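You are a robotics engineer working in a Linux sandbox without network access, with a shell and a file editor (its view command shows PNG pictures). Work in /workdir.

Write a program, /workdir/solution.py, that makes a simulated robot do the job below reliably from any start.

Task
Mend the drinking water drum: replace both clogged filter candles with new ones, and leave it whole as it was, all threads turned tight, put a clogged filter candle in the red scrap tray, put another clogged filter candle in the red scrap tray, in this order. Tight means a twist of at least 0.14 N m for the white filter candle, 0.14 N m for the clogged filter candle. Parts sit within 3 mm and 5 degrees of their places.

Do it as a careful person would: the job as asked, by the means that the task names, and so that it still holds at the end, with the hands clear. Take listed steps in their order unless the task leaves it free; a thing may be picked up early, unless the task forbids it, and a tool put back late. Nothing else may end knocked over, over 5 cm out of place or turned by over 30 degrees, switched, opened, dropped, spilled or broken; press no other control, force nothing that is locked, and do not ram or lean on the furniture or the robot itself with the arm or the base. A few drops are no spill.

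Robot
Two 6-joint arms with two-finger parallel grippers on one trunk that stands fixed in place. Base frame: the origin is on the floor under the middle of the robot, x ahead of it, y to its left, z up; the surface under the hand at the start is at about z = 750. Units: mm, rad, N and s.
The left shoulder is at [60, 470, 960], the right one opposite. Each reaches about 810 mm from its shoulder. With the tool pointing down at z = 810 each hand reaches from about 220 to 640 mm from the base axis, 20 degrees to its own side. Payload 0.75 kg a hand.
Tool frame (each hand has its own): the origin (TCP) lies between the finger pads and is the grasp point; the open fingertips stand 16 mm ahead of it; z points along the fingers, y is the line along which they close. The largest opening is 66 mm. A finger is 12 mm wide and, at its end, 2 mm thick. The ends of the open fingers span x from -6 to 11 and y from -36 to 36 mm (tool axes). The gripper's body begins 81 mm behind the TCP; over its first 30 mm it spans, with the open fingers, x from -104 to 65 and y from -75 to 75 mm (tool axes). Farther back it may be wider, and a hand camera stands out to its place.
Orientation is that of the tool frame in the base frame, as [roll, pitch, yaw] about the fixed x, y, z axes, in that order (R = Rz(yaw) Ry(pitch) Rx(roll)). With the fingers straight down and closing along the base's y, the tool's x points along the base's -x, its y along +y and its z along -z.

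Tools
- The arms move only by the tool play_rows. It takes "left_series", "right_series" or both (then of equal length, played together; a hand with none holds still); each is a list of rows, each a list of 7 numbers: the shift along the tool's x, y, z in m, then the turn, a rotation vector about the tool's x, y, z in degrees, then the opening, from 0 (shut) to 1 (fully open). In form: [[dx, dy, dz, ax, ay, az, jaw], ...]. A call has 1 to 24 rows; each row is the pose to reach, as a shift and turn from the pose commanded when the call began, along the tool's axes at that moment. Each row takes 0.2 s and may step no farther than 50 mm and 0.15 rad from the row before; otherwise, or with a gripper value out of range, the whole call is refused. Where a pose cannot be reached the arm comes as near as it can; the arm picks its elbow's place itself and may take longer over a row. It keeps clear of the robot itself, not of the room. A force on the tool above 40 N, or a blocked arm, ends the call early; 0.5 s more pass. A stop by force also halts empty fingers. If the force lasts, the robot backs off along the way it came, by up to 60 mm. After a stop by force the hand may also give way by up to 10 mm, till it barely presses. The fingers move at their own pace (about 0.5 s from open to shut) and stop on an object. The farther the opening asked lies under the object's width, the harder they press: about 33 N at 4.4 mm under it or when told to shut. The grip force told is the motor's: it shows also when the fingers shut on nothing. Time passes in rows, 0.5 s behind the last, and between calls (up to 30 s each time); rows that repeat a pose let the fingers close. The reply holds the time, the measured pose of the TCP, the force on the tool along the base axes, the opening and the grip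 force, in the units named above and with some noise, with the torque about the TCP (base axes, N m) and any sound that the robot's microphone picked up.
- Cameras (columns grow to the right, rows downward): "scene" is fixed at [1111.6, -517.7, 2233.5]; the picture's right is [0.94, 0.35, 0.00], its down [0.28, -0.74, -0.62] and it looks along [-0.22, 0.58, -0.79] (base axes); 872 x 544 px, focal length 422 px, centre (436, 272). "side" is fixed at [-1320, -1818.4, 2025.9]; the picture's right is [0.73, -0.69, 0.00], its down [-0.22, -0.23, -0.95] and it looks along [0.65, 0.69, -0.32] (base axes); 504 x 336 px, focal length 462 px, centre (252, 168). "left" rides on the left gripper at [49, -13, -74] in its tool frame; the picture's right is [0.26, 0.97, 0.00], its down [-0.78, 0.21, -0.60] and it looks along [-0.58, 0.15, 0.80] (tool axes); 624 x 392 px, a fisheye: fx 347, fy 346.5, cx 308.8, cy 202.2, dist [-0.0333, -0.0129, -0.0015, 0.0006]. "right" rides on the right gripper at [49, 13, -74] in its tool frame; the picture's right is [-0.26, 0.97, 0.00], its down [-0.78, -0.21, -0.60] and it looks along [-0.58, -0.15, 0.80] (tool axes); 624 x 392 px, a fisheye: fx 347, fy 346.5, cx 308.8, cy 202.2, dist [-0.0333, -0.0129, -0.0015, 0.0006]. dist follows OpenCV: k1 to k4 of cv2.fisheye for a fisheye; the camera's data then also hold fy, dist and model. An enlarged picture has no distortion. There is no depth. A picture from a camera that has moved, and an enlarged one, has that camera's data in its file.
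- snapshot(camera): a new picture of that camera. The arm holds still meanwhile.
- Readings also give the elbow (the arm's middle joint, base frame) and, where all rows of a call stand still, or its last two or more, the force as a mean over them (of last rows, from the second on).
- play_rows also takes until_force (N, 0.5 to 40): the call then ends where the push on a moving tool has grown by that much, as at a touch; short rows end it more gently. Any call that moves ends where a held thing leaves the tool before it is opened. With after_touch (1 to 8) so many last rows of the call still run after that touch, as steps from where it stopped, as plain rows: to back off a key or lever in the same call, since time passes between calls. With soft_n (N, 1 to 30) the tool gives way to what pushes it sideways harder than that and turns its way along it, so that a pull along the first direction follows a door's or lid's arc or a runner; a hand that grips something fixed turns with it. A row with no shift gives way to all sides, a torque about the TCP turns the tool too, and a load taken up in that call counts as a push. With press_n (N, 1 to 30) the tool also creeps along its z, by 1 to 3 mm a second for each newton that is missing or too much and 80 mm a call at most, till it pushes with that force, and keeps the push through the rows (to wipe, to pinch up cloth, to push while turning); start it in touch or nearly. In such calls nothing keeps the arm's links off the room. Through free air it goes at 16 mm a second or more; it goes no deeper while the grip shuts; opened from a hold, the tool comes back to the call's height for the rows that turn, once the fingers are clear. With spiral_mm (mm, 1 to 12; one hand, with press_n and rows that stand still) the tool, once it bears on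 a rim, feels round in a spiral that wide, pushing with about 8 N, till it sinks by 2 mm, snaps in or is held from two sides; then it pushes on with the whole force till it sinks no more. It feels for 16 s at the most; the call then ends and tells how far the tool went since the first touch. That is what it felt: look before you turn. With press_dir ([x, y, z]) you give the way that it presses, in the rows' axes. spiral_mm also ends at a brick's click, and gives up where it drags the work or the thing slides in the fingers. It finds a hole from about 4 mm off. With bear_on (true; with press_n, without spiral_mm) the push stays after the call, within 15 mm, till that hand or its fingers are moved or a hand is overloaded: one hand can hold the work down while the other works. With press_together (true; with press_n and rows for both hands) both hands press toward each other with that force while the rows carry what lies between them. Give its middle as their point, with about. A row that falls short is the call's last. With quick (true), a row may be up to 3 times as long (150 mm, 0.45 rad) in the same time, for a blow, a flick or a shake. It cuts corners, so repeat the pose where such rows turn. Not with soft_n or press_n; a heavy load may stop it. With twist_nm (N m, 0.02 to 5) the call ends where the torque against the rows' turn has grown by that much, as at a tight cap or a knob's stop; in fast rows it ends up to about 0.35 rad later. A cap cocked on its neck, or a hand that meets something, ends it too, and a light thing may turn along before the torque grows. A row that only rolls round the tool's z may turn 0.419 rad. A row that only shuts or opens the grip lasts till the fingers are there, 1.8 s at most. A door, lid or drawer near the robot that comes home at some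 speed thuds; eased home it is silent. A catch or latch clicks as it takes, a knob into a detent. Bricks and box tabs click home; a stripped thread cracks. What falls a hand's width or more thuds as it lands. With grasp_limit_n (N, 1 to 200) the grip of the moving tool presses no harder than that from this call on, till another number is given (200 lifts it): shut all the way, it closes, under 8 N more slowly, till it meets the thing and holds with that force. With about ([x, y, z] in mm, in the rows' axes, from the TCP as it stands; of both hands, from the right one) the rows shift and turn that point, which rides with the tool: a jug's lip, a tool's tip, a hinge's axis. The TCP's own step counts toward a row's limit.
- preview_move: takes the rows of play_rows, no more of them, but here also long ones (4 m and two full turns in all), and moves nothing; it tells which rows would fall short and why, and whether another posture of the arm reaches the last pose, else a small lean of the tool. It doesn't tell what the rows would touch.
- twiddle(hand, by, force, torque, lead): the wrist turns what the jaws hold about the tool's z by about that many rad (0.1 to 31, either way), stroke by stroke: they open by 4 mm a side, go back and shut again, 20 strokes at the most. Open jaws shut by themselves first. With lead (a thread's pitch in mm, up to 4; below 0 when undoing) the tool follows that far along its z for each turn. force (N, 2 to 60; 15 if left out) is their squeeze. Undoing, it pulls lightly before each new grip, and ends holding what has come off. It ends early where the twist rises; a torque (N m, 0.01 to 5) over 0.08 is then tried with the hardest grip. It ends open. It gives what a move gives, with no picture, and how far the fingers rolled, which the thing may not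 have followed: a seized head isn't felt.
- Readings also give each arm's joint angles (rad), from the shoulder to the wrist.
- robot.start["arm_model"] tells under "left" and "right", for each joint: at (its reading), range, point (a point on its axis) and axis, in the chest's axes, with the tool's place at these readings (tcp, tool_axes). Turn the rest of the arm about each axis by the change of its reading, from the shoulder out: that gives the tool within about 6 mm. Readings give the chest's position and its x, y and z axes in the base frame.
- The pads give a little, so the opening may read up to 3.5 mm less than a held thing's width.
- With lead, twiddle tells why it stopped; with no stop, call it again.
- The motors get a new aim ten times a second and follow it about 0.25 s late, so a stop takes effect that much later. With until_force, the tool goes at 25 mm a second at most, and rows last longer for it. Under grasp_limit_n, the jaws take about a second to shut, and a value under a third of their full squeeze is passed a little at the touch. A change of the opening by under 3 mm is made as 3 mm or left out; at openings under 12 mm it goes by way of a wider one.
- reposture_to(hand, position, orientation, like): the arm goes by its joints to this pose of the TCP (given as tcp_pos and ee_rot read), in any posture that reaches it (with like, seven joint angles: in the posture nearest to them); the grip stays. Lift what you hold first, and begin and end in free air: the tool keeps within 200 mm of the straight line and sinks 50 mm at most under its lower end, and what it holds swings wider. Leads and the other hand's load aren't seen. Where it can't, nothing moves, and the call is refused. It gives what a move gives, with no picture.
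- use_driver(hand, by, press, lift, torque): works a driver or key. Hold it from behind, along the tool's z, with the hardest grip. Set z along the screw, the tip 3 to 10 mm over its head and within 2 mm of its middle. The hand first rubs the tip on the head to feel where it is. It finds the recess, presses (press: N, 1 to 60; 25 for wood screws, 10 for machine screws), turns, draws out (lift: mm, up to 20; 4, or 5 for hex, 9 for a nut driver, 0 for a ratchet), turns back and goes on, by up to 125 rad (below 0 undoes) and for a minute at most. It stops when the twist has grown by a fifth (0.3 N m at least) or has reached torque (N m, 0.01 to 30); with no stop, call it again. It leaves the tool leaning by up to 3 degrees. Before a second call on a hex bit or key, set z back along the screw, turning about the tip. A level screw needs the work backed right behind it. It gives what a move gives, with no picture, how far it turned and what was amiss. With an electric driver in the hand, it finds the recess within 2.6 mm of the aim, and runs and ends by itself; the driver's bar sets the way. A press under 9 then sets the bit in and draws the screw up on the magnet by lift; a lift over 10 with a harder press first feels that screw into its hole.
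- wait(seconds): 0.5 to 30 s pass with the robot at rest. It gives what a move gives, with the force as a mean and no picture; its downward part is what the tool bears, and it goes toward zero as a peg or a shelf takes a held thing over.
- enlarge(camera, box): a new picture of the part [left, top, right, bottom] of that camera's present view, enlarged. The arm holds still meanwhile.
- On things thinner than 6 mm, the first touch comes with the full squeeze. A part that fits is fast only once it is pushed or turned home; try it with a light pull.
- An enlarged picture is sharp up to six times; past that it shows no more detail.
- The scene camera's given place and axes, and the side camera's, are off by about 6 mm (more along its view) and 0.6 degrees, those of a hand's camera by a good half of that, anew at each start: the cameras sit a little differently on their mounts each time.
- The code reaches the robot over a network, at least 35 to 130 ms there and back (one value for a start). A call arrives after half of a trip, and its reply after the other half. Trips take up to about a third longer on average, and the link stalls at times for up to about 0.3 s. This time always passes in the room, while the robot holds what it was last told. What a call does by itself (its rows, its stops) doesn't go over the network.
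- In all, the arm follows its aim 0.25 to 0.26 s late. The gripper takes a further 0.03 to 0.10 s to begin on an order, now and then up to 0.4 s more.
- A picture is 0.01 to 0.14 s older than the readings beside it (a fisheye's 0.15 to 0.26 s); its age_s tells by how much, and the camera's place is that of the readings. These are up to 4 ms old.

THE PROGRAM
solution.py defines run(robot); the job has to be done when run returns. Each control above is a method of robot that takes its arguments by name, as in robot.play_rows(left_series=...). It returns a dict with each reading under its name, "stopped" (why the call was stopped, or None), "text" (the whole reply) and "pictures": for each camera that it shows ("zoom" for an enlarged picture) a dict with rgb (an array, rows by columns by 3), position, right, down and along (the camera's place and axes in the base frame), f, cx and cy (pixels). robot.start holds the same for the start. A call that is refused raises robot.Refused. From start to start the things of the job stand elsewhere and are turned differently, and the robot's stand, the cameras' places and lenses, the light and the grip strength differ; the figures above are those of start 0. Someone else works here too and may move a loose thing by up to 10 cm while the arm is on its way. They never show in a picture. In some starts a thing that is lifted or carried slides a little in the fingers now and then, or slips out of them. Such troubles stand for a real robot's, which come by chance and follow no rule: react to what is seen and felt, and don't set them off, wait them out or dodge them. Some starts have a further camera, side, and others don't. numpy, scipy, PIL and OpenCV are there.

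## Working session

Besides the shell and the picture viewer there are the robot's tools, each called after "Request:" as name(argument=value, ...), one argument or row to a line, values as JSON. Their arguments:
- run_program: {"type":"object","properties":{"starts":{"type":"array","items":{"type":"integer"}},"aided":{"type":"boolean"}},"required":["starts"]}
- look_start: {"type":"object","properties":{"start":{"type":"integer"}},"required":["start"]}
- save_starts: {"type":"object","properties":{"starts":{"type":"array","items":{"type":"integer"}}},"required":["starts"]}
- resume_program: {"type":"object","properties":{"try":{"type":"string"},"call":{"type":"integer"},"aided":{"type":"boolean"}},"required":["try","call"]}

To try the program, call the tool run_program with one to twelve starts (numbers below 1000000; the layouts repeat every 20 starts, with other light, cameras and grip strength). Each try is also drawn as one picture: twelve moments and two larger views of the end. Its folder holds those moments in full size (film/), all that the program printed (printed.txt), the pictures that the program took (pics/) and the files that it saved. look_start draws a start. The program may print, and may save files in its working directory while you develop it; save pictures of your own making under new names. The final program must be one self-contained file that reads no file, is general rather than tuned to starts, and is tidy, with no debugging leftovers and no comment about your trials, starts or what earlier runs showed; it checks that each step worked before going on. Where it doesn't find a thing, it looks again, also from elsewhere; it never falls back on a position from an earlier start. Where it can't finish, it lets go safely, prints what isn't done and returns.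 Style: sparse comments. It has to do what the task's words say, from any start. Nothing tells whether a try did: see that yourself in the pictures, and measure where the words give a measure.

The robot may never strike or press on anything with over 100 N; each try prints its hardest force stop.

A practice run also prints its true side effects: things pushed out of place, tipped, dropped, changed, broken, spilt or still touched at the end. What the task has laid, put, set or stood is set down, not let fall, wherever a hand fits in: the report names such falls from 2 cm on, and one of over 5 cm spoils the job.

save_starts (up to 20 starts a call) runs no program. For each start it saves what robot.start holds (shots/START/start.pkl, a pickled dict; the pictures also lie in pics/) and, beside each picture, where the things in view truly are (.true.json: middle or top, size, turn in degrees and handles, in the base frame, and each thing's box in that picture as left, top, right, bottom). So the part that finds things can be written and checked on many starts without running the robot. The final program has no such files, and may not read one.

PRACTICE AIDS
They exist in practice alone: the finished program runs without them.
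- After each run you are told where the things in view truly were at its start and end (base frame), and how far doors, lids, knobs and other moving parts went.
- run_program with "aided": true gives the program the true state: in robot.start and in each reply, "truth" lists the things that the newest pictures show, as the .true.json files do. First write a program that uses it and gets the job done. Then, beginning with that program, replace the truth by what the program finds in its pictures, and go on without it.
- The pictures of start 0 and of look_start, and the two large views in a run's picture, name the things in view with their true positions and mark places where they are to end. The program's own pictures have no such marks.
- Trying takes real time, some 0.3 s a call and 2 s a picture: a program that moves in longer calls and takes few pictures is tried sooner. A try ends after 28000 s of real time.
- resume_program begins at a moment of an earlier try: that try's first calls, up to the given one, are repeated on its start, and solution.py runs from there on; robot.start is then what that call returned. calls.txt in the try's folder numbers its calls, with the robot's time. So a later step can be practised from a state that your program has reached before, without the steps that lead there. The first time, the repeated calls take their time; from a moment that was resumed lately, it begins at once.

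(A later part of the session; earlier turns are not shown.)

```bash
cd /workdir && cat src/vision.py src/arm.py
```

```text
def camera_pose(picture):
    axes = np.c_[picture['right'], picture['down'], picture['along']]
    return pose(picture['position'], Rotation.from_matrix(axes).as_matrix())


class View:
    """A picture, the place that it was taken from, and what is in the way."""

    def __init__(self, picture, T, screens=(), others=()):
        self.lens, self.T, self.others = picture, T, others
        self.rgb = cv2.GaussianBlur(picture['rgb'].astype(np.float32), (0, 0), 0.9)
        self.open = np.pad(np.ones(np.subtract(self.rgb.shape[:2], 8), np.uint8), 4)
        for points in screens:
            cv2.fillConvexPoly(self.open, cv2.convexHull(self.pixels(points).astype(np.int32)), 0)

    @property
    def eye(self):
        return self.T[:3, 3]

    def bend(self, angle):
        """How far from the picture's centre a ray falls, in focal lengths."""
        if self.lens.get('model') != 'fisheye':
            return np.tan(np.minimum(angle, 1.5))
        return angle * np.polyval([*self.lens['dist'][::-1], 1], np.minimum(angle, 1.3) ** 2)

    def pixels(self, points):
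        p, lens = apply(inv(self.T), points), self.lens
        r = norm(p[..., :2], axis=-1, keepdims=True) + 1e-9
        spot = p[..., :2] / r * self.bend(np.arctan2(r, p[..., 2:]))
        return spot * (lens['f'], lens.get('fy', lens['f'])) + (lens['cx'], lens['cy'])

    def rays(self, pixels):
        lens, angles = self.lens, np.linspace(0, 1.3, 200)
        spot = (np.asarray(pixels, float) - (lens['cx'], lens['cy'])) / (lens['f'], lens.get('fy', lens['f']))
        angle = np.interp(norm(spot, axis=-1, keepdims=True), self.bend(angles), angles)
        return np.concatenate([unit(spot) * np.sin(angle), np.cos(angle)], axis=-1) @ self.T[:3, :3].T

    def sample(self, points):
        """The colours at a grid of points, and which of them are in sight."""
        at = self.pixels(points).astype(np.float32)
        return (cv2.remap(self.rgb, at, None, cv2.INTER_LINEAR, borderMode=cv2.BORDER_REPLICATE),
                cv2.remap(self.open, at, None, cv2.INTER_NEAREST) > 0)

    def spot(self, pixel, height):
        ray = self.rays(pixel)
        return self.eye + ray * (height - self.eye[2]) / min(ray[2], -0.1)

    def blobs(self, tint, height):
        """Where the largest patches of a tint lie, if they are at this height."""
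        mask = (tinted(self.rgb, tint) > 0.5) * self.open
        _, _, stats, centres = cv2.connectedComponentsWithStats(cv2.dilate(mask, np.ones((7, 7))))
        return [self.spot(centres[k], height) for k in np.argsort(-stats[:, 4])[:8] if k and stats[k, 4] > 90]

    def outline(self, thing, T, whole=False):
        """Evenly spread points of a thing's outline in sight, a pixel's step outward at each, and the tints."""
        eye = apply(inv(T), self.eye)
        rows = thing.outline(eye)
        rows = moved(T, rows[~thing.hides(rows[:, :3], eye)])
        for other in () if whole else self.others:
            if other is not thing and not other.lost:
                back = inv(other.T)
                rows = rows[~other.hides(apply(back, rows[:, :3]), apply(back, self.eye))]
        ray = rows[:, :3] - self.eye
        pixel = norm(ray, axis=1, keepdims=True) / self.lens['f']
        across = np.cross(rows[:, 3:6], unit(ray)) / pixel
        keep = np.diff(np.floor(np.cumsum(norm(across, axis=1)) / 5), prepend=0) > 0
        keep &= whole | self.sample(np.r_[rows[:, :3], [self.eye]][None])[1][0, :-1]
        across = unit(across) * np.sign(np.sum(across * rows[:, 6:9], axis=1, keepdims=True)) * pixel
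        return rows[keep, :3], across[keep], rows[keep, 9]

    def edges(self, points, steps, tints, reach):
        """How clear an edge there is at each pixel across an outline, and its exact place."""
        s = np.arange(-reach - 3, reach + 4)
        aside = unit(np.cross(steps, points - self.eye)) * norm(steps, axis=1, keepdims=True)
        lines = points[:, None] + s[:, None] * steps[:, None]
        (a, _), (b, seen), (c, _) = (self.sample(lines + k * aside[:, None]) for k in (-1.5, 0, 1.5))
        line = (a + b + c) / 3
        slope = norm(line[:, 4:-2] - line[:, 2:-4], axis=2)
        skew = norm(a - c, axis=2)[:, 3:-3] * 2 / 3
        contrast = np.maximum(slope - skew, 0) / (line[:, 3:-3].mean(2) + 70)
        clear = contrast ** 2 / (contrast ** 2 + 0.06 ** 2) * seen[:, 3:-3]
        for tint in (BLUE, RED):
            shade = tinted(line, tint)
            rise = np.maximum(shade[:, 1:-5], shade[:, :-6]) - np.minimum(shade[:, 5:-1], shade[:, 6:])
            clear[tints == tint] *= np.clip(0.3 + rise * 1.5, 0.3, 1)[tints == tint]
        before, after = np.roll(slope, 1, axis=1), np.roll(slope, -1, axis=1)
        clear[(slope <= before) | (slope < after)] = 0
        clear[:, [0, -1]] = 0
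        return clear, s[3:-3] + np.clip((before - after) / (2 * (before + after - 2 * slope) - 1e-6), -0.5, 0.5)

    def match(self, thing, T, spread):
        """Fits a thing's outline near a pose; the columns of spread are its likely errors."""
        middle = pose(thing.MIDDLE)
        prior, x, fit = T @ middle, np.zeros(spread.shape[1]), Fit(self, thing, T)
        for widths in ((5, 3, 2, 1.3), (3, 2, 1.3), (1.3, 1)):
            points, steps, tints = self.outline(thing, fit.T)
            if len(points) < 12:
                return Fit(self, thing, T)
            normals = steps / np.sum(steps ** 2, axis=1, keepdims=True)
            J = np.c_[normals, np.cross(points - apply(fit.T, thing.MIDDLE), normals)]
            A, rows = J @ spread, np.arange(len(points))
            reach = int(np.clip(3 * norm(A, axis=1).max(), 10, 70)) if widths[0] == 5 else 12
            clear, place = self.edges(points, steps, tints, reach)
            tries = np.random.default_rng(0).normal(size=(2000 if widths[0] == 5 else 1, len(x))) * 1.3
            tries[0] = 0
            for width in widths:
                mass, pull = (gaussian_filter1d(v, width, mode='constant') * width * 2.5 for v in (clear, clear * place))
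                for _ in range(3):
                    at = np.clip(np.rint(tries @ A.T).astype(int) + reach, 0, 2 * reach)
                    score = np.minimum(mass[rows, at], 1).sum(1) - np.sum((x + tries) ** 2, axis=1)
                    best = np.argsort(-score)[:60]
                    m, p = mass[rows, at[best]] + 1e-9, pull[rows, at[best]]
                    weight = m / (m + 0.3) / 2
                    H = (A.T * weight[:, None]) @ A + np.eye(len(x))
                    tries = np.linalg.solve(H, ((weight * p / m) @ A - x)[..., None])[..., 0]
            x = x + tries[0]
            hits = np.minimum(m[0] * 1.2, 1)
            fit = Fit(self, thing, nudged(prior, spread @ x) @ inv(middle), J.T * weight[0] @ J, hits, tints)
        return fit

    def track(self, thing, T, spread):
        """A fit near a pose, or farther off where that is clearly better."""
        fit = self.match(thing, T, spread)
        if fit.support < 0.72:
            far = self.match(thing, self.match(thing, T, 3 * spread).T, spread)
            if far.support > fit.support + 0.08:
                return far
        return fit

    def scan(self, thing, guesses, radius=40):
        """The likeliest poses of a thing within a level shift of some guesses."""
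        slopes = cv2.Sobel(self.rgb, -1, 1, 0) + 1j * cv2.Sobel(self.rgb, -1, 0, 1)
        grain = np.sum(slopes ** 2, 2) / (np.sum(abs(slopes) ** 2, 2) + (0.2 * (self.rgb.mean(2) + 70)) ** 2) * self.open
        grain = cv2.GaussianBlur(np.dstack([grain.real, grain.imag]).astype(np.float32), (0, 0), 2.5)
        found = []
        for T in guesses:
            points, steps, _ = self.outline(thing, T, whole=True)
            if len(points) < 12:
                continue
            points, steps = (v[::len(points) // 50 + 1] for v in (points, steps))
            across = (self.pixels(points + steps) - self.pixels(points)) @ (1, 1j)
            step = max(norm(steps, axis=1).mean() * 4, radius / 20)
            line = np.arange(-radius, radius + step, step)
            shifts = np.array(list(itertools.product(line, line, [0])))
            seen = cv2.remap(grain, self.pixels(points + shifts[:, None]).astype(np.float32), None, cv2.INTER_LINEAR)
            score = np.mean((seen @ (1, 1j) * np.exp(-2j * np.angle(across))).real, axis=1)
            found.append((score.max(), shifted(T, shifts[score.argmax()])))
        best = []
        for _, T in sorted(found, key=lambda f: -f[0]):
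            if len(best) < 8 and all(norm(gap(T, B) * [1, 1, 0.3, 60, 60, 60]) > 15 for B in best):
                best.append(T)
        return best

    def find(self, thing, guesses, radius=40):
        """The best fit of a thing around some guesses, or None."""
        fits = [self.match(thing, T, loose(6, 3)) for T in self.scan(thing, guesses, radius)]
        return max((f for f in fits if f.sure and thing.admits(f)), key=lambda f: f.hits.sum() * f.support, default=None)


class Fit:
    def __init__(self, view, thing, T, information=np.zeros((6, 6)), hits=np.zeros(0), tints=np.zeros(0)):
        self.view, self.thing, self.T = view, thing, T
        self.information, self.hits, self.tints = information, hits, tints
        self.support = hits.sum() / (len(hits) + 8)
        self.sure = self.support > 0.5

    def share(self, tint):
        return self.hits[self.tints == tint].sum() / (np.sum(self.tints == tint) + 2)


def tinted(rgb, tint):
    """How surely colours are of a tint, from 0 to 1."""
    r, g, b = np.moveaxis(np.log(rgb + 25), -1, 0)
    if tint == BLUE:
        return np.clip((b - r - 0.15) / 0.3, 0, 1)
    return np.clip((r - g - 1.5 * np.maximum(g - b, 0) - 0.15) / 0.3, 0, 1)


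class Arm:
    """One arm, moved by its true joint angles: the readings, their offsets and the gears' slack."""

    SLACK = rad([0.1, 0, 0, 0.26, 0, 0.7])
    # Likely errors of the joints' zeros, of the camera's place and turn on the hand, and of the arm's stand.
    ERROR = np.r_[rad([1.5, 0.8, 1.2, 3.2, 2, 2.4]), np.full(3, 2.5), np.full(3, rad(0.3)), 3, 3, 1]
    STIFFNESS = 210.0
    PACE = np.array([0.06, 0.06, 0.06, 0.1, 0.1, 0.1])
    FINGER = np.array([(7, -1, 17), (-7, -1, 17), (7, 4, 17), (-7, 4, 17), (14, 34, -25), (18, 45, -50),
                       (-16, -1, -60), (16, 2, -60), (20, 60, -70), (-16, -1, -81)])

    def __init__(self, room, side):
        self.room, self.robot, self.side = room, room.robot, side
        start = self.robot.start
        self.chain = Chain(start, side)
        self.error, self.slack = np.zeros(15), np.zeros(6)
        self.jaw, self.held, self.hold, self.anchored = 1.0, None, None, False
        # How far each joint comes to rest from its command, after rising and after falling.
        self.lag = rad([[-0.25, 0.2, -0.3, -0.15, -0.15, -0.4], [0.25, 2.0, 0.8, 0.15, 0.3, 0.4]])
        self.raw = self.command = np.array(start[side + '_joint angles'])[self.chain.live]
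        self.mount = inv(self.chain.fk(self.raw)) @ camera_pose(start['pictures'][side])
        self.read(start)

    def note(self, raw):
        self.slack, self.raw = np.clip(self.slack + self.raw - raw, -self.SLACK, self.SLACK), raw

    def read(self, reply):
        self.note(np.array(reply[self.side + '_joint angles'])[self.chain.live])
        self.width = reply[self.side + '_gripper_width']
        self.twist = np.dot(reply[self.side + '_ft_torque'], self.chain.fk(self.raw)[:3, 2])

    def camera(self, joints, error):
        return shifted(self.chain.fk(joints + error[:6]) @ nudged(self.mount, error[6:12]), (error - self.error)[12:])

    def correct(self, error):
        self.chain.shoulder = self.chain.shoulder + (error - self.error)[12:]
        self.error = error

    def view(self, picture, T):
        """A picture as taken with the tool at a pose."""
        fingers = [apply(T, (self.FINGER + self.width / 2 * Y) * (1, s, 1)) for s in (1, -1)]
        others = self.room.placed()
        if self.held:
            self.held.T = T @ self.hold
        return View(picture, T @ nudged(self.mount, self.error[6:12]), fingers, others)

    def look(self):
        picture = self.robot.snapshot(camera=self.side)['pictures'][self.side]
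        told = self.chain.ik(shifted(camera_pose(picture) @ inv(self.mount), self.error[12:]))
        if told is not None and abs(told - self.raw).max() < 0.02:
            self.note(told)
        view = self.view(picture, self.T)
        view.arm, view.joints = self, self.raw + self.slack
        return view

    def hidden(self, thing, T):
        """The share of a thing's outline that would be out of sight with the tool at a pose."""
        view = self.view(self.robot.start['pictures'][self.side], T)
        return 1 - len(view.outline(thing, thing.T)[0]) / (len(view.outline(thing, thing.T, whole=True)[0]) + 1)

    def aim(self, point, distance, axes):
        """The tool's pose for a look at a point along the z of some axes, clear of the fingers."""
        camera = backed(pose(point, axes), distance) @ pose(R=rot(np.pi / 2 * Z) @ rot(rad(-14) * X))
        return camera @ inv(self.mount)

    @property
    def offset(self):
        return self.error[:6]

    @property
    def q(self):
        return self.raw + self.offset + self.slack

    @property
    def T(self):
        return self.chain.fk(self.q)

    def azimuth(self, p):
        return bearing(p - self.chain.shoulder)

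    def solve(self, T, margin=0.0):
        """The posture for a pose, or None."""
        q = self.chain.ik(T)
        low, high = self.chain.limits + self.offset
        return q if q is not None and (q > low + margin).all() and (q < high - margin).all() else None

    def line(self, goal, step, q=None):
        """Postures along the straight way to a pose, or None."""
        path = [self.q if q is None else q]
        start = self.chain.fk(path[0])
        d = gap(start, goal)
        n = int(max(1, np.ceil(norm(d[:3]) / step), np.ceil(norm(d[3:]) / 0.12)))
        for k in range(1, n + 1):
            path.append(self.solve(nudged(start, d * k / n)))
            if path[-1] is None or abs(path[-1] - path[-2]).max() > 1.2:
                return None
        return path[1:]

    def play(self, commands, touch=False, **options):
        """Plays joint commands as rows; tells whether they ran to their end."""
        fine = [self.command]
        for q in np.clip(commands, *(self.chain.limits + [[0.01], [-0.01]])):
            last = fine[-1]
            d, change = gap(self.chain.fk(last), self.chain.fk(q)), abs(q - last)
            turn = change[5] / 0.41 if change[:5].max() < 1e-9 else max(change[5], norm(d[3:])) / 0.14
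            n = int(np.ceil(max(1, norm(d[:3]) / 45, turn)))
            fine += [last + (q - last) * k / n for k in range(1, n + 1)]
        for i in range(1, len(fine), 24):
            base, rows, turn = inv(self.chain.fk(self.command)), [], np.zeros(3)
            for q in fine[i:i + 24]:
                D = base @ self.chain.fk(q)
                v = rotvec(D)
                turn = min((v + k * 2 * np.pi * unit(v) for k in (0, -1, 1)), key=lambda w: norm(w - turn))
                rows.append([*map(float, D[:3, 3] / 1000), *map(float, np.degrees(turn)), self.jaw])
            if not self.ended(self.robot.play_rows(**{self.side + '_series': rows}, **options), q, touch):
                return False
        return True

    def ended(self, reply, command, touch=False):
        """Takes in the reply to a move; a stop that was not looked for is trouble."""
        for arm in self.room.arms:
            arm.read(reply)
        self.command, stopped = command, reply['stopped'] or 'out of reach' in reply['text']
        if stopped:
            self.command, self.anchored = self.raw, False
        self.room.check_loads()
        if stopped and not touch:
            raise Trouble(f'the {self.side} arm was stopped')
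        return not stopped

    def follow(self, path, touch=False):
        """Follows postures, each joint led by its slack and by what its friction holds it back."""
        first, last, way = self.raw, self.q, np.zeros(6)
        commands = [self.command]
        for q in path:
            moves = abs(q - last) > 0.0011
            way, last = np.where(moves, np.sign(q - last), way), np.where(moves, q, last)
            commands.append(np.where(way != 0, self.led(last, way), commands[-1]))
        self.play(commands[1:] + commands[-1:], touch)
        if not touch:
            self.learn(first, way)

    def led(self, q, way):
        return q - self.offset + way * self.SLACK - np.where(way > 0, *self.lag)

    def learn(self, first, way):
        lag = self.raw - self.command
        for j in np.flatnonzero(way):
            side = int(way[j] < 0)
            stirred = (self.raw[j] - first[j]) * way[j] > 0.001
            self.lag[side, j] = np.clip(lag[j] if stirred else lag[j] - way[j] * 0.001, -0.04, 0.07)
            self.lag[1 - side, j] = (min if side else max)(self.lag[1 - side, j], self.lag[side, j])

    def move(self, goal, step=25.0, within=None, touch=False, point=(0, 0, 0)):
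        """Goes straight to a pose, and corrects till a point of the tool is within so many mm."""
        for _ in range(6 if within else 1):
            if within and norm(apply(self.T, point) - apply(goal, point)) < within:
                if norm(gap(self.T, goal)[3:]) < 0.015 + within * 0.005:
                    break
            path = self.line(goal, step)
            if path is None:
                raise Trouble(f'the {self.side} hand cannot reach its goal')
            self.follow(path, touch)

    def anchor(self):
        """Rows count from the last command, which a stop leaves unknown: gives a new one in full."""
        command = self.raw - self.lag.mean(0)
        T, like = self.chain.fk(command), np.zeros(7)
        like[self.chain.live] = command
        with contextlib.suppress(self.robot.Refused):
            reply = self.robot.reposture_to(
                hand=self.side, position=(T[:3, 3] - self.error[12:]).tolist(), like=like.tolist(),
                orientation=Rotation.from_matrix(T[:3, :3]).as_euler('xyz').tolist())
            self.anchored = True
            self.ended(reply, command)

    def sweep(self, q):
        """Goes to a posture by its joints, starting and ending gently."""
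        if not self.anchored:
            self.anchor()
        n = int(np.max(abs(q - self.q) / self.PACE)) + 3
        self.follow(self.q + np.outer(np.sin(np.linspace(0, np.pi / 2, n + 1)[1:]) ** 2, q - self.q))

    def grip(self, jaw):
        self.jaw = jaw
        self.play([self.command] * 2, touch=True)

    def roll(self, angle, step=0.41, **options):
        """Rolls the wrist to a reading."""
        angles = np.linspace(self.command[5], angle, int(abs(angle - self.command[5]) / step) + 2)[1:]
        return self.play([np.r_[self.command[:5], a] for a in angles], **options)

    def press(self, force):
        """Leans down on what the hand holds; with no force, lets shoulder and elbow rest."""
        elbow, _, tool = self.chain.frames(self.q)
        command = self.command.copy()
        for j, joint in ((1, self.chain.shoulder), (2, elbow[:3, 3])):
            lever = (tool[:3, 3] - joint) @ heading(self.azimuth(tool[:3, 3])) / 1000
            lead = force * lever / self.STIFFNESS - self.lag[0, j] if force else -self.lag[:, j].mean()
            command[j] = self.raw[j] + lead
        self.play([command] * 2, touch=True)

    def balls(self, q, loaded=True):
        """Balls that cover the forearm, the hand and its load: centres and radii."""
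        elbow, wrist, tool = self.chain.frames(q)
        half = (self.width if self.held else 66) / 2
        finger = (2, 1, 11, 5), (0, 3, -3, 9), (0, 6, -25, 15), (0, 8, -55, 24)
        hand = [(x, s * (half + y), z, r) for s in (1, -1) for x, y, z, r in finger]
        hand += [(0, y, -100, 27) for y in (-55, -20, 20, 55)]
        hand += [(0, 0, -145, 32), (*self.mount[:3, 3], 13), (-82, 0, -103, 28), (-45, 0, -120, 22)]
        if self.held and loaded:
            hand += list(np.c_[apply(self.hold, self.held.BALLS[:, :3]), self.held.BALLS[:, 3]])
        hand = np.array(hand, float)
        forearm = np.linspace(wrist[:3, 3], elbow[:3, 3], 6)
        return np.vstack([apply(tool, hand[:, :3]), forearm]), np.r_[hand[:, 3], np.full(6, 38)]

    def distance(self, points, q, loaded):
        centres, radii = self.balls(q, loaded)
        return (norm(points[:, None] - centres, axis=2) - radii).min(1)
```

```bash
cd /workdir && cat src/room.py src/survey.py src/main.py src/dev.py
```

```text
class Room:
    """What the arms have to keep clear of, and ways that do so."""

    PARKED = np.array([0.3, -0.45, 1.4, 0, 1.5, 0])

    def __init__(self, robot):
        self.robot = robot
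        self.arms = self.left, self.right = Arm(self, 'left'), Arm(self, 'right')
        self.fixtures = [Block(np.eye(4), (-300, -700, 0), (200, 700, 835))]
        self.fixtures += [Block(pose(arm.chain.shoulder), (-100, -70, -200), (70, 70, 40)) for arm in self.arms]
        self.furniture = [Block(np.eye(4), (200, -900, 0), (1500, 900, 1000))]
        self.things = []
        self.dice, self.failures = np.random.default_rng(0), 0

    def holder(self, thing):
        return next((arm for arm in self.arms if arm.held is thing), None)

    def other(self, arm):
        return self.right if arm is self.left else self.left

    def placed(self):
        """The loose things, the held ones at their present places."""
        for arm in self.arms:
            if arm.held:
                arm.held.T = arm.T @ arm.hold
        return list(self.things)

    def check_loads(self):
        for arm in self.arms:
            if arm.held and arm.width < arm.held.GRIP - 14:
                thing, arm.held = arm.held, None
                thing.T, thing.lost, thing.fallen = arm.T @ arm.hold, True, True
                thing.T[2, 3] += BOARD + 25 - thing.middle[2]
                raise Trouble(f'the {thing.name} slipped out of the {arm.side} hand')

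    def distances(self, points, skip=()):
        things = [t for t in self.fixtures + self.furniture + self.things if t not in skip and not self.holder(t)]
        return np.min([t.distance(apply(inv(t.T), points)) for t in things], axis=0)

    def gaps(self, arm, postures, skip=()):
        """How far each of an arm's balls is from anything, in each of these postures."""
        centres, radii = zip(*map(arm.balls, postures))
        points = np.vstack(centres)
        d = np.minimum(points[:, 2] - BOARD, self.distances(points, skip))
        other = self.other(arm)
        if other not in skip:
            apart = other.distance(points, other.q, other.held not in skip)
            if apart.min() < 90:
                # The robot stops where the readings, right or wrong, bring its hands together.
                read = np.vstack([arm.balls(q - arm.offset)[0] for q in postures]) - arm.error[12:]
                apart = np.minimum(apart, other.distance(read + other.error[12:], other.raw, False) - 5)
            d = np.minimum(d, apart)
        return d.reshape(len(postures), -1) - radii

    def rate(self, arm, poses, skip=(), least=-3):
        """The cost of going straight through these poses, and the posture to begin with."""
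        stretch, first = min(arm.chain.stretch(T) for T in poses), arm.solve(poses[0])
        path = [first]
        for T in poses[1:]:
            if path[-1] is not None:
                path += arm.line(T, 60, path[-1]) or [None]
        if stretch < 6 or path[-1] is None:
            return np.inf, None
        bend = min(q[4] for q in path)
        limit = min(abs(q - arm.offset - arm.chain.limits).min() for q in path)
        gaps = self.gaps(arm, path, skip).min(0)
        if bend < 0.2 or limit < 0.05 or gaps.min() < least:
            return np.inf, None
        cost = 2 * np.sum(np.maximum(1 - gaps / 25, 0) ** 2) + 3 * max(1 - stretch / 40, 0) ** 2
        cost += 3 * max(1 - bend / 0.7, 0) ** 2 + max(1 - limit / 0.3, 0) + 2 * max(-3 - gaps.min(), 0)
        return cost + 0.25 * abs(first[3]) + 0.05 * norm(first - arm.q), first

    def whim(self):
        """A random cost, so that a step that has failed is tried another way."""
        return self.dice.random() * self.failures

    def choose(self, arm, options, skip=(), least=-3):
        """The best of some (cost, poses): the first posture and the poses."""
        found, other = [], self.other(arm)
        if not other.held:
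            self.park(other)
        for cost, poses in sorted(((cost + self.whim(), poses) for cost, poses in options), key=lambda o: o[0]):
            if len(found) >= 80 or any(cost >= total for total, _, _ in found):
                break
            extra, q = self.rate(arm, poses, skip, least)
            if q is not None:
                found.append((cost + extra, q, poses))
        if not found:
            raise OutOfReach(f'the {arm.side} hand has no room or reach')
        return min(found, key=lambda f: f[0])[1:]

    def go(self, arm, q):
        """Takes an arm to a posture, by way of raised ones where something is in between."""
        def slack(route):
            """The clearance beyond what is wanted, which is less close to the two ends."""
            path = np.vstack([np.linspace(a, b, int(abs(b - a).max() / 0.06) + 2) for a, b in zip([start] + route, route)])
            tcp, gaps = np.array([arm.chain.fk(v)[:3, 3] for v in path]), self.gaps(arm, path).min(1)
            wanted = np.minimum(*(gaps[k] - 3 + 0.3 * norm(tcp - tcp[k], axis=1) for k in (0, -1)))
            return np.min(gaps - np.minimum(wanted, 30))

        def raised(q, by):
            q = np.clip(q - [0, by, 0, 0, 0, 0], *(arm.chain.limits + arm.offset + [[0.1], [-0.1]]))
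            return [q] if (arm.chain.frames(q)[1][:3, 3] - arm.chain.shoulder) @ heading(q[0]) > 80 else []

        def drawn(q, by):
            return (arm.line(backed(arm.chain.fk(q), by * 250), 200, q) or [])[-1:]

        start, routes = arm.q, [[q]]
        for by in (0.12, 0.25, 0.45):
            firsts, lasts = ([[], raised(v, by), drawn(v, by)] for v in (start, q))
            middles = [[], raised((start + q) / 2, by)]
            routes += [a + b + c + [q] for a, b, c in itertools.product(firsts, middles, lasts) if a or b or c]
        route = next((r for r in sorted(routes, key=len) if slack(r) >= 0), None) or max(routes, key=slack)
        if slack(route) < -15:
            raise Trouble(f'the {arm.side} hand has no free way')
        for posture in route:
            if abs(posture - arm.q).max() > 0.008:
                arm.sweep(posture)

    def park(self, arm):
        if abs(arm.q - self.PARKED).max() > 0.15:
            self.go(arm, self.PARKED)


def calibrate(arms, fits):
    """Finds the arms' errors and the places of standing things that agree best with the pictures.

    Returns how badly each fit agrees with them.
    """
    things = list(dict.fromkeys(fit.thing for fit in fits))
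    views = list(dict.fromkeys(fit.view for fit in fits))
    standing, weights = loose(100, 0.1, 0.7, 20), []
    for fit in fits:
        lever = np.eye(6)
        lever[:3, 3:] = np.cross(np.eye(3), apply(fit.T, fit.thing.MIDDLE) - fit.view.eye).T
        noise = lever @ loose(1.2, 0.2)
        values, vectors = np.linalg.eigh(fit.information @ np.linalg.inv(np.eye(6) + noise @ noise.T @ fit.information))
        weights.append(np.sqrt(np.maximum(values, 0))[:, None] * vectors.T)
    seen = [inv(fit.view.T) @ fit.T @ pose(fit.thing.MIDDLE) for fit in fits]

    def unpack(x):
        places = {t: nudged(t.resting(), standing @ d) for t, d in zip(things, x[30:].reshape(-1, 6))}
        return dict(zip(arms, x[:30].reshape(2, 15) * Arm.ERROR)), places

    def misfits(x):
        errors, places = unpack(x)
        back = {view: view.T @ inv(view.arm.camera(view.joints, errors[view.arm])) for view in views}
        return np.array([w @ gap(f.view.T @ T, back[f.view] @ places[f.thing] @ pose(f.thing.MIDDLE))
                         for f, T, w in zip(fits, seen, weights)])

    x = np.r_[np.ravel([arm.error / Arm.ERROR for arm in arms]), np.zeros(6 * len(things))]
    for tolerance in (1e4, 300, 100, 30, 15):
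        r = misfits(x)
        J = np.array([(misfits(x + 1e-3 * e) - r).ravel() * 1e3 for e in np.eye(len(x))])
        trust = np.repeat(1 / (1 + np.sum(r ** 2, axis=1) / tolerance), 6)
        x = x - np.linalg.solve(J * trust @ J.T + np.eye(len(x)), J * trust @ r.ravel() + x)
    r = np.sum(misfits(x) ** 2, axis=1)
    errors, places = unpack(x)
    for arm in arms:
        arm.correct(errors[arm])
    for thing in things:
        thing.T = places[thing]
    return r


class Bench(Room):
    """The things of the job, and the ways to find them and keep them in sight."""

    HELD = loose(3, 2.5)

    def __init__(self, robot):
        super().__init__(robot)
        self.new, self.clogged = ([Candle(new), Candle(new)] for new in (True, False))
        self.lid = Lid(pose((self.left.chain.shoulder[0] + 400, 250, BOARD + 150)))
        self.tray = Tray(pose((self.right.chain.shoulder[0] + 400, -250, BOARD)))
        self.drum = Drum(np.eye(4), self.clogged)
        self.things = [self.lid, self.tray, self.drum, *self.new]
        self.board, self.calibrated = np.eye(4), False

    def track(self, view, thing, spread=None):
        """Brings a thing's pose up to date with a view; tells whether it was seen."""
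        arm = self.holder(thing)
        if spread is None:
            spread = self.HELD if arm else thing.SPREAD
        fit = view.track(thing, thing.T if arm else thing.resting(), spread)
        if arm and fit.support > 0.32 and norm(apply(fit.T, thing.MIDDLE) - thing.middle) < 2:
            fit.sure = True
        if arm and not fit.sure:
            slides = itertools.product(range(-16, 17, 8), range(-24, 25, 8), rad(range(-48, 49, 8)))
            fit = view.find(thing, [arm.T @ pose((x, 0, z), rot(a * Y)) @ arm.hold for x, z, a in slides], 0) or fit
        if fit.sure:
            thing.T = fit.T
            if arm:
                arm.hold = inv(arm.T) @ fit.T
        return fit.sure

    def see(self, arm, *things, spread=None):
        view = arm.look()
        for thing in things:
            if not self.track(view, thing, spread):
                thing.lost = not self.holder(thing)
                raise Trouble(f'the {thing.name} was not seen at its place')

    def look_at(self, arm, thing, distance, aside=(0, 0, 0), swing=0.0):
        point, options = thing.middle + aside, []
        for lean, turn, roll in itertools.product((0.15, 0.4, 0.65, 0.9), (0, -0.5, 0.5), (0, -1, 1)):
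            T = arm.aim(point, distance, downward(arm.azimuth(point) + swing + turn, lean, roll))
            if arm.solve(T) is not None:
                options.append((lean + 0.3 * abs(turn) + 0.2 * abs(roll) + 4 * arm.hidden(thing, T), [T]))
        self.go(arm, self.choose(arm, options, least=30)[0])
        return arm.look()

    def seek(self, thing, view=None, distance=330):
        """Searches a view for a thing, then looks for it from more and more places, with either empty hand."""
        spots = [((0, 0, 0), 0), ((0, 0, 0), 0.9)] + [(200 * heading(a), 0) for a in rad([90, -90, 0, 180])]
        arms = sorted((arm for arm in self.arms if not arm.held), key=lambda arm: norm(thing.p - arm.chain.shoulder))
        fit = view and view.find(thing, thing.guesses(view))
        for arm, (aside, swing) in itertools.product(arms, spots):
            if fit:
                break
            with contextlib.suppress(OutOfReach):
                view = self.look_at(arm, thing, distance + 70 * any(aside), aside, swing)
                fit = view.find(thing, thing.guesses(view))
        if not fit:
            raise Trouble(f'the {thing.name} cannot be found')
        thing.T, thing.lost = fit.T, False
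        if self.calibrated:
            self.track(fit.view, thing)
        return fit

    def viewpoints(self, arm, point, count=6):
        """Postures that look at a point and differ as much as they can."""
        postures = []
        for _ in range(4000):
            distance, lean, azimuth, roll = self.dice.uniform((230, 0, -np.pi, -np.pi), (330, 0.8, np.pi, np.pi))
            T = arm.aim(point, distance, downward(azimuth, lean, roll))
            q = arm.solve(T, 0.15)
            if q is not None and q[4] > 0.4 and abs(q[3]) < 1.6 and arm.chain.stretch(T) > 15:
                postures += [q] * int(self.gaps(arm, [q]).min() > 60)
            if len(postures) >= 80:
                break
        chosen = postures[:1]
        while len(chosen) < min(count, len(postures)):
            chosen.append(max(postures, key=lambda q: min(norm((q - c) * [2, 2, 2, 1, 1.5, 0.6]) for c in chosen)))
        return sorted(chosen, key=lambda q: q[5])

    def lay_out(self):
        """Places the board by its candle holder, with the leaflet that stands on it."""
        self.new.sort(key=lambda candle: candle.p[1])
        a, b = (candle.middle for candle in self.new)
        self.board = pose((*(a + b)[:2] / 2, BOARD), rot((bearing(b - a) - np.pi / 2) * Z))
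        self.furniture = [Block(self.board, (-35, -80, 0), (35, 80, 16)),
                          Block(self.board @ pose((314, 0, 0), rot(rad(30) * Y)), (0, 74, -200), (200, 494, 305))]
        self.drum.T = pose((*self.lid.p[:2], BOARD), self.board[:3, :3] @ rot(np.pi / 2 * Z))

    def survey(self):
        """Finds the things, and learns the arms' errors from views of them."""
        for thing in self.things:
            thing.lost = True
        fits = [self.seek(self.lid, distance=400), self.seek(self.tray, distance=400)]
        for candle in self.new:
            candle.T = Candle.at(self.tray.middle - 100 * X, 0, 0)
            fits.append(self.seek(candle, fits[-1].view, 400))
        for candle in self.new:
            candle.T = Candle.at((*candle.middle[:2], BOARD + 71), 0, 0)
        self.lay_out()
        views = list(dict.fromkeys(fit.view for fit in fits))
        for arm, near, far, point in ((self.right, self.tray, self.lid, self.tray.middle - 40 * X),
                                      (self.left, self.lid, self.tray, self.lid.middle)):
            self.park(self.other(arm))
            shots = []
            for q in self.viewpoints(arm, point):
                self.go(arm, q)
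                shots.append((arm.look(), near))
            with contextlib.suppress(OutOfReach):
                shots.append((self.look_at(arm, far, 400), far))
            views += [view for view, _ in shots]
            fits += filter(None, (view.find(t, [shifted(t.resting(), h * Z) for h in (-15, 0, 15)], 80) for view, t in shots))
        for _ in range(2):
            calibrate(self.arms, fits)
            for view in views:
                view.T = view.arm.camera(view.joints, view.arm.error)
            fits = [view.match(t, t.T, loose(3, 0.7)) for view in views for t in (self.lid, self.tray, *self.new)]
            fits = [fit for fit in fits if fit.sure]
        agreeing = [fit for fit, misfit in zip(fits, calibrate(self.arms, fits)) if misfit < 30]
        for arm in self.arms:
            if len({fit.view for fit in agreeing if fit.view.arm is arm}) < 6:
                raise Trouble(f'the views of the {arm.side} hand do not agree')
        self.lay_out()
        self.calibrated = True


def run(robot):
    job = Job(robot)
    steps = [('find the things', job.survey), ('take the lid off', job.open_drum), ('find the sockets', job.find_sockets)]
    for k, which in enumerate(('far', 'near')):
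        steps += [(f'unscrew the {which} clogged candle', job.take_out, k),
                  ('lay it aside', job.lay_aside, job.clogged[k]),
                  (f'screw a new candle tight into the {which} socket', job.fit, k)]
    steps += [('put the lid back', job.close_drum),
              ('put a clogged candle in the tray', job.scrap, job.clogged[1]),
              ('put the other one in the tray', job.scrap, job.clogged[0]),
              ('take the hands clear', job.clear)]
    for k, (_, *step) in enumerate(steps):
        if not job.attempt(*step):
            job.let_go()
            print('Not done:', '; '.join(name for name, *_ in steps[k:]))
            return
    print('Done.')


import pickle, time, os, sys, traceback, copy
np.set_printoptions(precision=2,suppress=True,linewidth=200)
LOG=[]; OUT=open(os.environ.get('DEVLOG','log.txt'),'w'); DEV=dict(job=None,truth=[],t=0); EVENTS=[]
def say(*a):
    print(*a,file=OUT,flush=True)
def tag(t):
    j=DEV['job']
    return t.name.split()[0]+str((j.new if t.new else j.clogged).index(t)) if isinstance(t,Candle) else t.name.split()[-1]
def state():
    j=DEV['job']
    if not j: return {}
    return dict(arms={a.side:dict(q=a.q.copy(),raw=a.raw.copy(),slack=a.slack.copy(),command=a.command.copy(),error=a.error.copy(),hold=a.hold,held=a.held and tag(a.held),width=a.width,jaw=a.jaw,lag=a.lag.copy()) for a in j.arms},
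        things={tag(t):(t.T.copy(),t.lost) for t in j.things},sockets=[c and (tag(c),c.undone) for c in j.drum.candles])
class Spy:
    def __init__(s,r): s.r=r; s.start=r.start; s.Refused=r.Refused; s.n=0
    def __getattr__(s,name):
        def call(**kw):
            who=[f.name for f in traceback.extract_stack()[-12:-1] if f.name not in('play','follow','sweep','<genexpr>','wrapped','attempt','run','plain_run','<module>','_attempt')]
            try: r=getattr(s.r,name)(**kw)
            except s.Refused as e:
                say('REFUSED',name,e); raise
            s.n+=1; DEV['t']=r.get('t',DEV['t'])
            LOG.append(dict(n=s.n,name=name,kw=kw,r=r,who=who,**state()))
            side=kw.get('hand') or ('left' if 'left_series' in kw else 'right' if 'right_series' in kw else None)
            if side and side+'_tcp_pos' in r:
                extra=[l for l in r['text'].split('\n') if not l.startswith(('t:','left_','right_','chest','left joints','right joints'))]
                say(f"#{s.n} t{DEV['t']} {'.'.join(who[-2:])} {side[0]}",len(kw.get(side+'_series',[])),r[side+'_tcp_pos'],'q',np.array(r[side+'_joint angles'])[[0,1,3,4,5,6]],'F',r[side+'_force'],'tw',round(float(np.dot(r[side+'_ft_torque'],Rotation.from_euler('xyz',r[side+'_ee_rot']).as_matrix()[:,2])),2),'w',r[side+'_gripper_width'],*extra)
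            else:
                DEV['truth']=r.get('truth',[])
                say(f"#{s.n} SNAP",kw.get('camera','')[:1],'.'.join(who[-3:-1]),*[f"{o['name'][:4] if o['name']!='filter drum' else 'DRUM'}{[int(v) for v in o['centre']]}y{int(o['yaw'])}t{o['tilt']}".replace(' ','') for o in DEV['truth'] if 'centre' in o and 'board' not in o['name']])
            return r
        return call
def versus(t,T):
    name,z={Lid:('drum lid',21.2),Drum:('filter drum',79),Tray:('red scrap tray',27)}.get(type(t)) or ('white filter candle' if t.new else 'clogged filter candle',63.5)
    c=apply(T,z*Z); o=[np.array(o['centre']) for o in DEV['truth'] if o['name']==name]
    tilt=np.degrees(np.arccos(min(1,abs(T[2,2]))))
    return f"{c.round(1)} tilt {tilt:.1f}"+(f" yaw {np.degrees(bearing(T[:3,0])):.1f}" if type(t) in(Drum,Tray) else '')+(f" err {(c-min(o,key=lambda p:norm(p-c))).round(1)}" if o else '')
def wrap(cls,name,after):
    f=getattr(cls,name)
    def wrapped(*a,**k):
        r=f(*a,**k); after(r,*a,**k); return r
    setattr(cls,name,wrapped)
def _tracked(fit,view,t,T,spread):
    EVENTS.append(dict(n=len(LOG),kind='track',tag=tag(t),prior=T,spread=spread,T=fit.T,support=fit.support,cam=view.T))
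    say('     track',tag(t),f'{fit.support:.2f}/{len(fit.hits)}',versus(t,fit.T),'moved',(apply(fit.T,t.MIDDLE)-apply(T,t.MIDDLE)).round(1),'' if fit.sure else 'UNSURE')
def _found(fit,view,t,*a):
    EVENTS.append(dict(n=len(LOG),kind='find',tag=tag(t),T=fit and fit.T,support=fit and fit.support,cam=view.T))
    say('     find',tag(t),fit and f'{fit.support:.2f}/{len(fit.hits)} '+versus(t,fit.T))
wrap(View,'track',_tracked); wrap(View,'find',_found)
wrap(Job,'__init__',lambda r,s,robot:DEV.update(job=s))
wrap(Job,'gauge',lambda r,*a:say('     gauge',np.round(r,1)))
wrap(Job,'turn',lambda r,s,c,*a,**k:say('     turn',r,'undone',round(s.drum.candles[c].undone,2)))
wrap(Job,'snug',lambda r,s,c:say('     snug',r,'undone',round(s.drum.candles[c].undone,2)))
wrap(Job,'lid_lean',lambda r,*a:say('     lean',np.degrees(r[:2]).round(1)))
wrap(Job,'choose',lambda r,s,a,*b,**k:say('     plan',r[0].round(2),r[1][-1][:3,3].round(),r[1][-1][:3,2].round(2)))
wrap(Job,'survey',lambda r,s:[say('   ERR',np.degrees(a.error[:6]),a.error[6:9],np.degrees(a.error[9:12]),a.error[12:]) for a in s.arms]+[say('   AT',tag(t),t.middle.round(1)) for t in s.things])
_cal=calibrate
def calibrate(arms,fits):
    r=_cal(arms,fits); say('     calibrate',len(fits),'median',np.median(r).round(1),'bad',int((r>30).sum())); return r
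_att=Job.attempt
def _attempt(s,step,*a):
    def logged(*a):
        say(f"== {step.__name__} {[tag(v) if isinstance(v,Thing) else v for v in a]} try {s.failures} t{DEV['t']}")
        try: step(*a)
        except Trouble as e:
            say('!! TROUBLE',e,[f.name for f in traceback.extract_tb(e.__traceback__)][1:]); DEV['troubles']=DEV.get('troubles',0)+1
            if DEV['troubles']>DEV.get('most',9): raise RuntimeError('too many troubles')
            raise
    return _att(s,logged,*a)
Job.attempt=_attempt
plain_run=run
def run(robot):
    t0=time.time()
    try: plain_run(Spy(robot))
    except Exception:
        say(traceback.format_exc()); print(traceback.format_exc()[-300:])
    finally:
        say('END t',DEV['t'],'real',round(time.time()-t0),'cpu',round(time.process_time()))
        if 'DEVLOG' not in os.environ: pickle.dump((robot.start,LOG,EVENTS),open('log.pkl','wb'))
```

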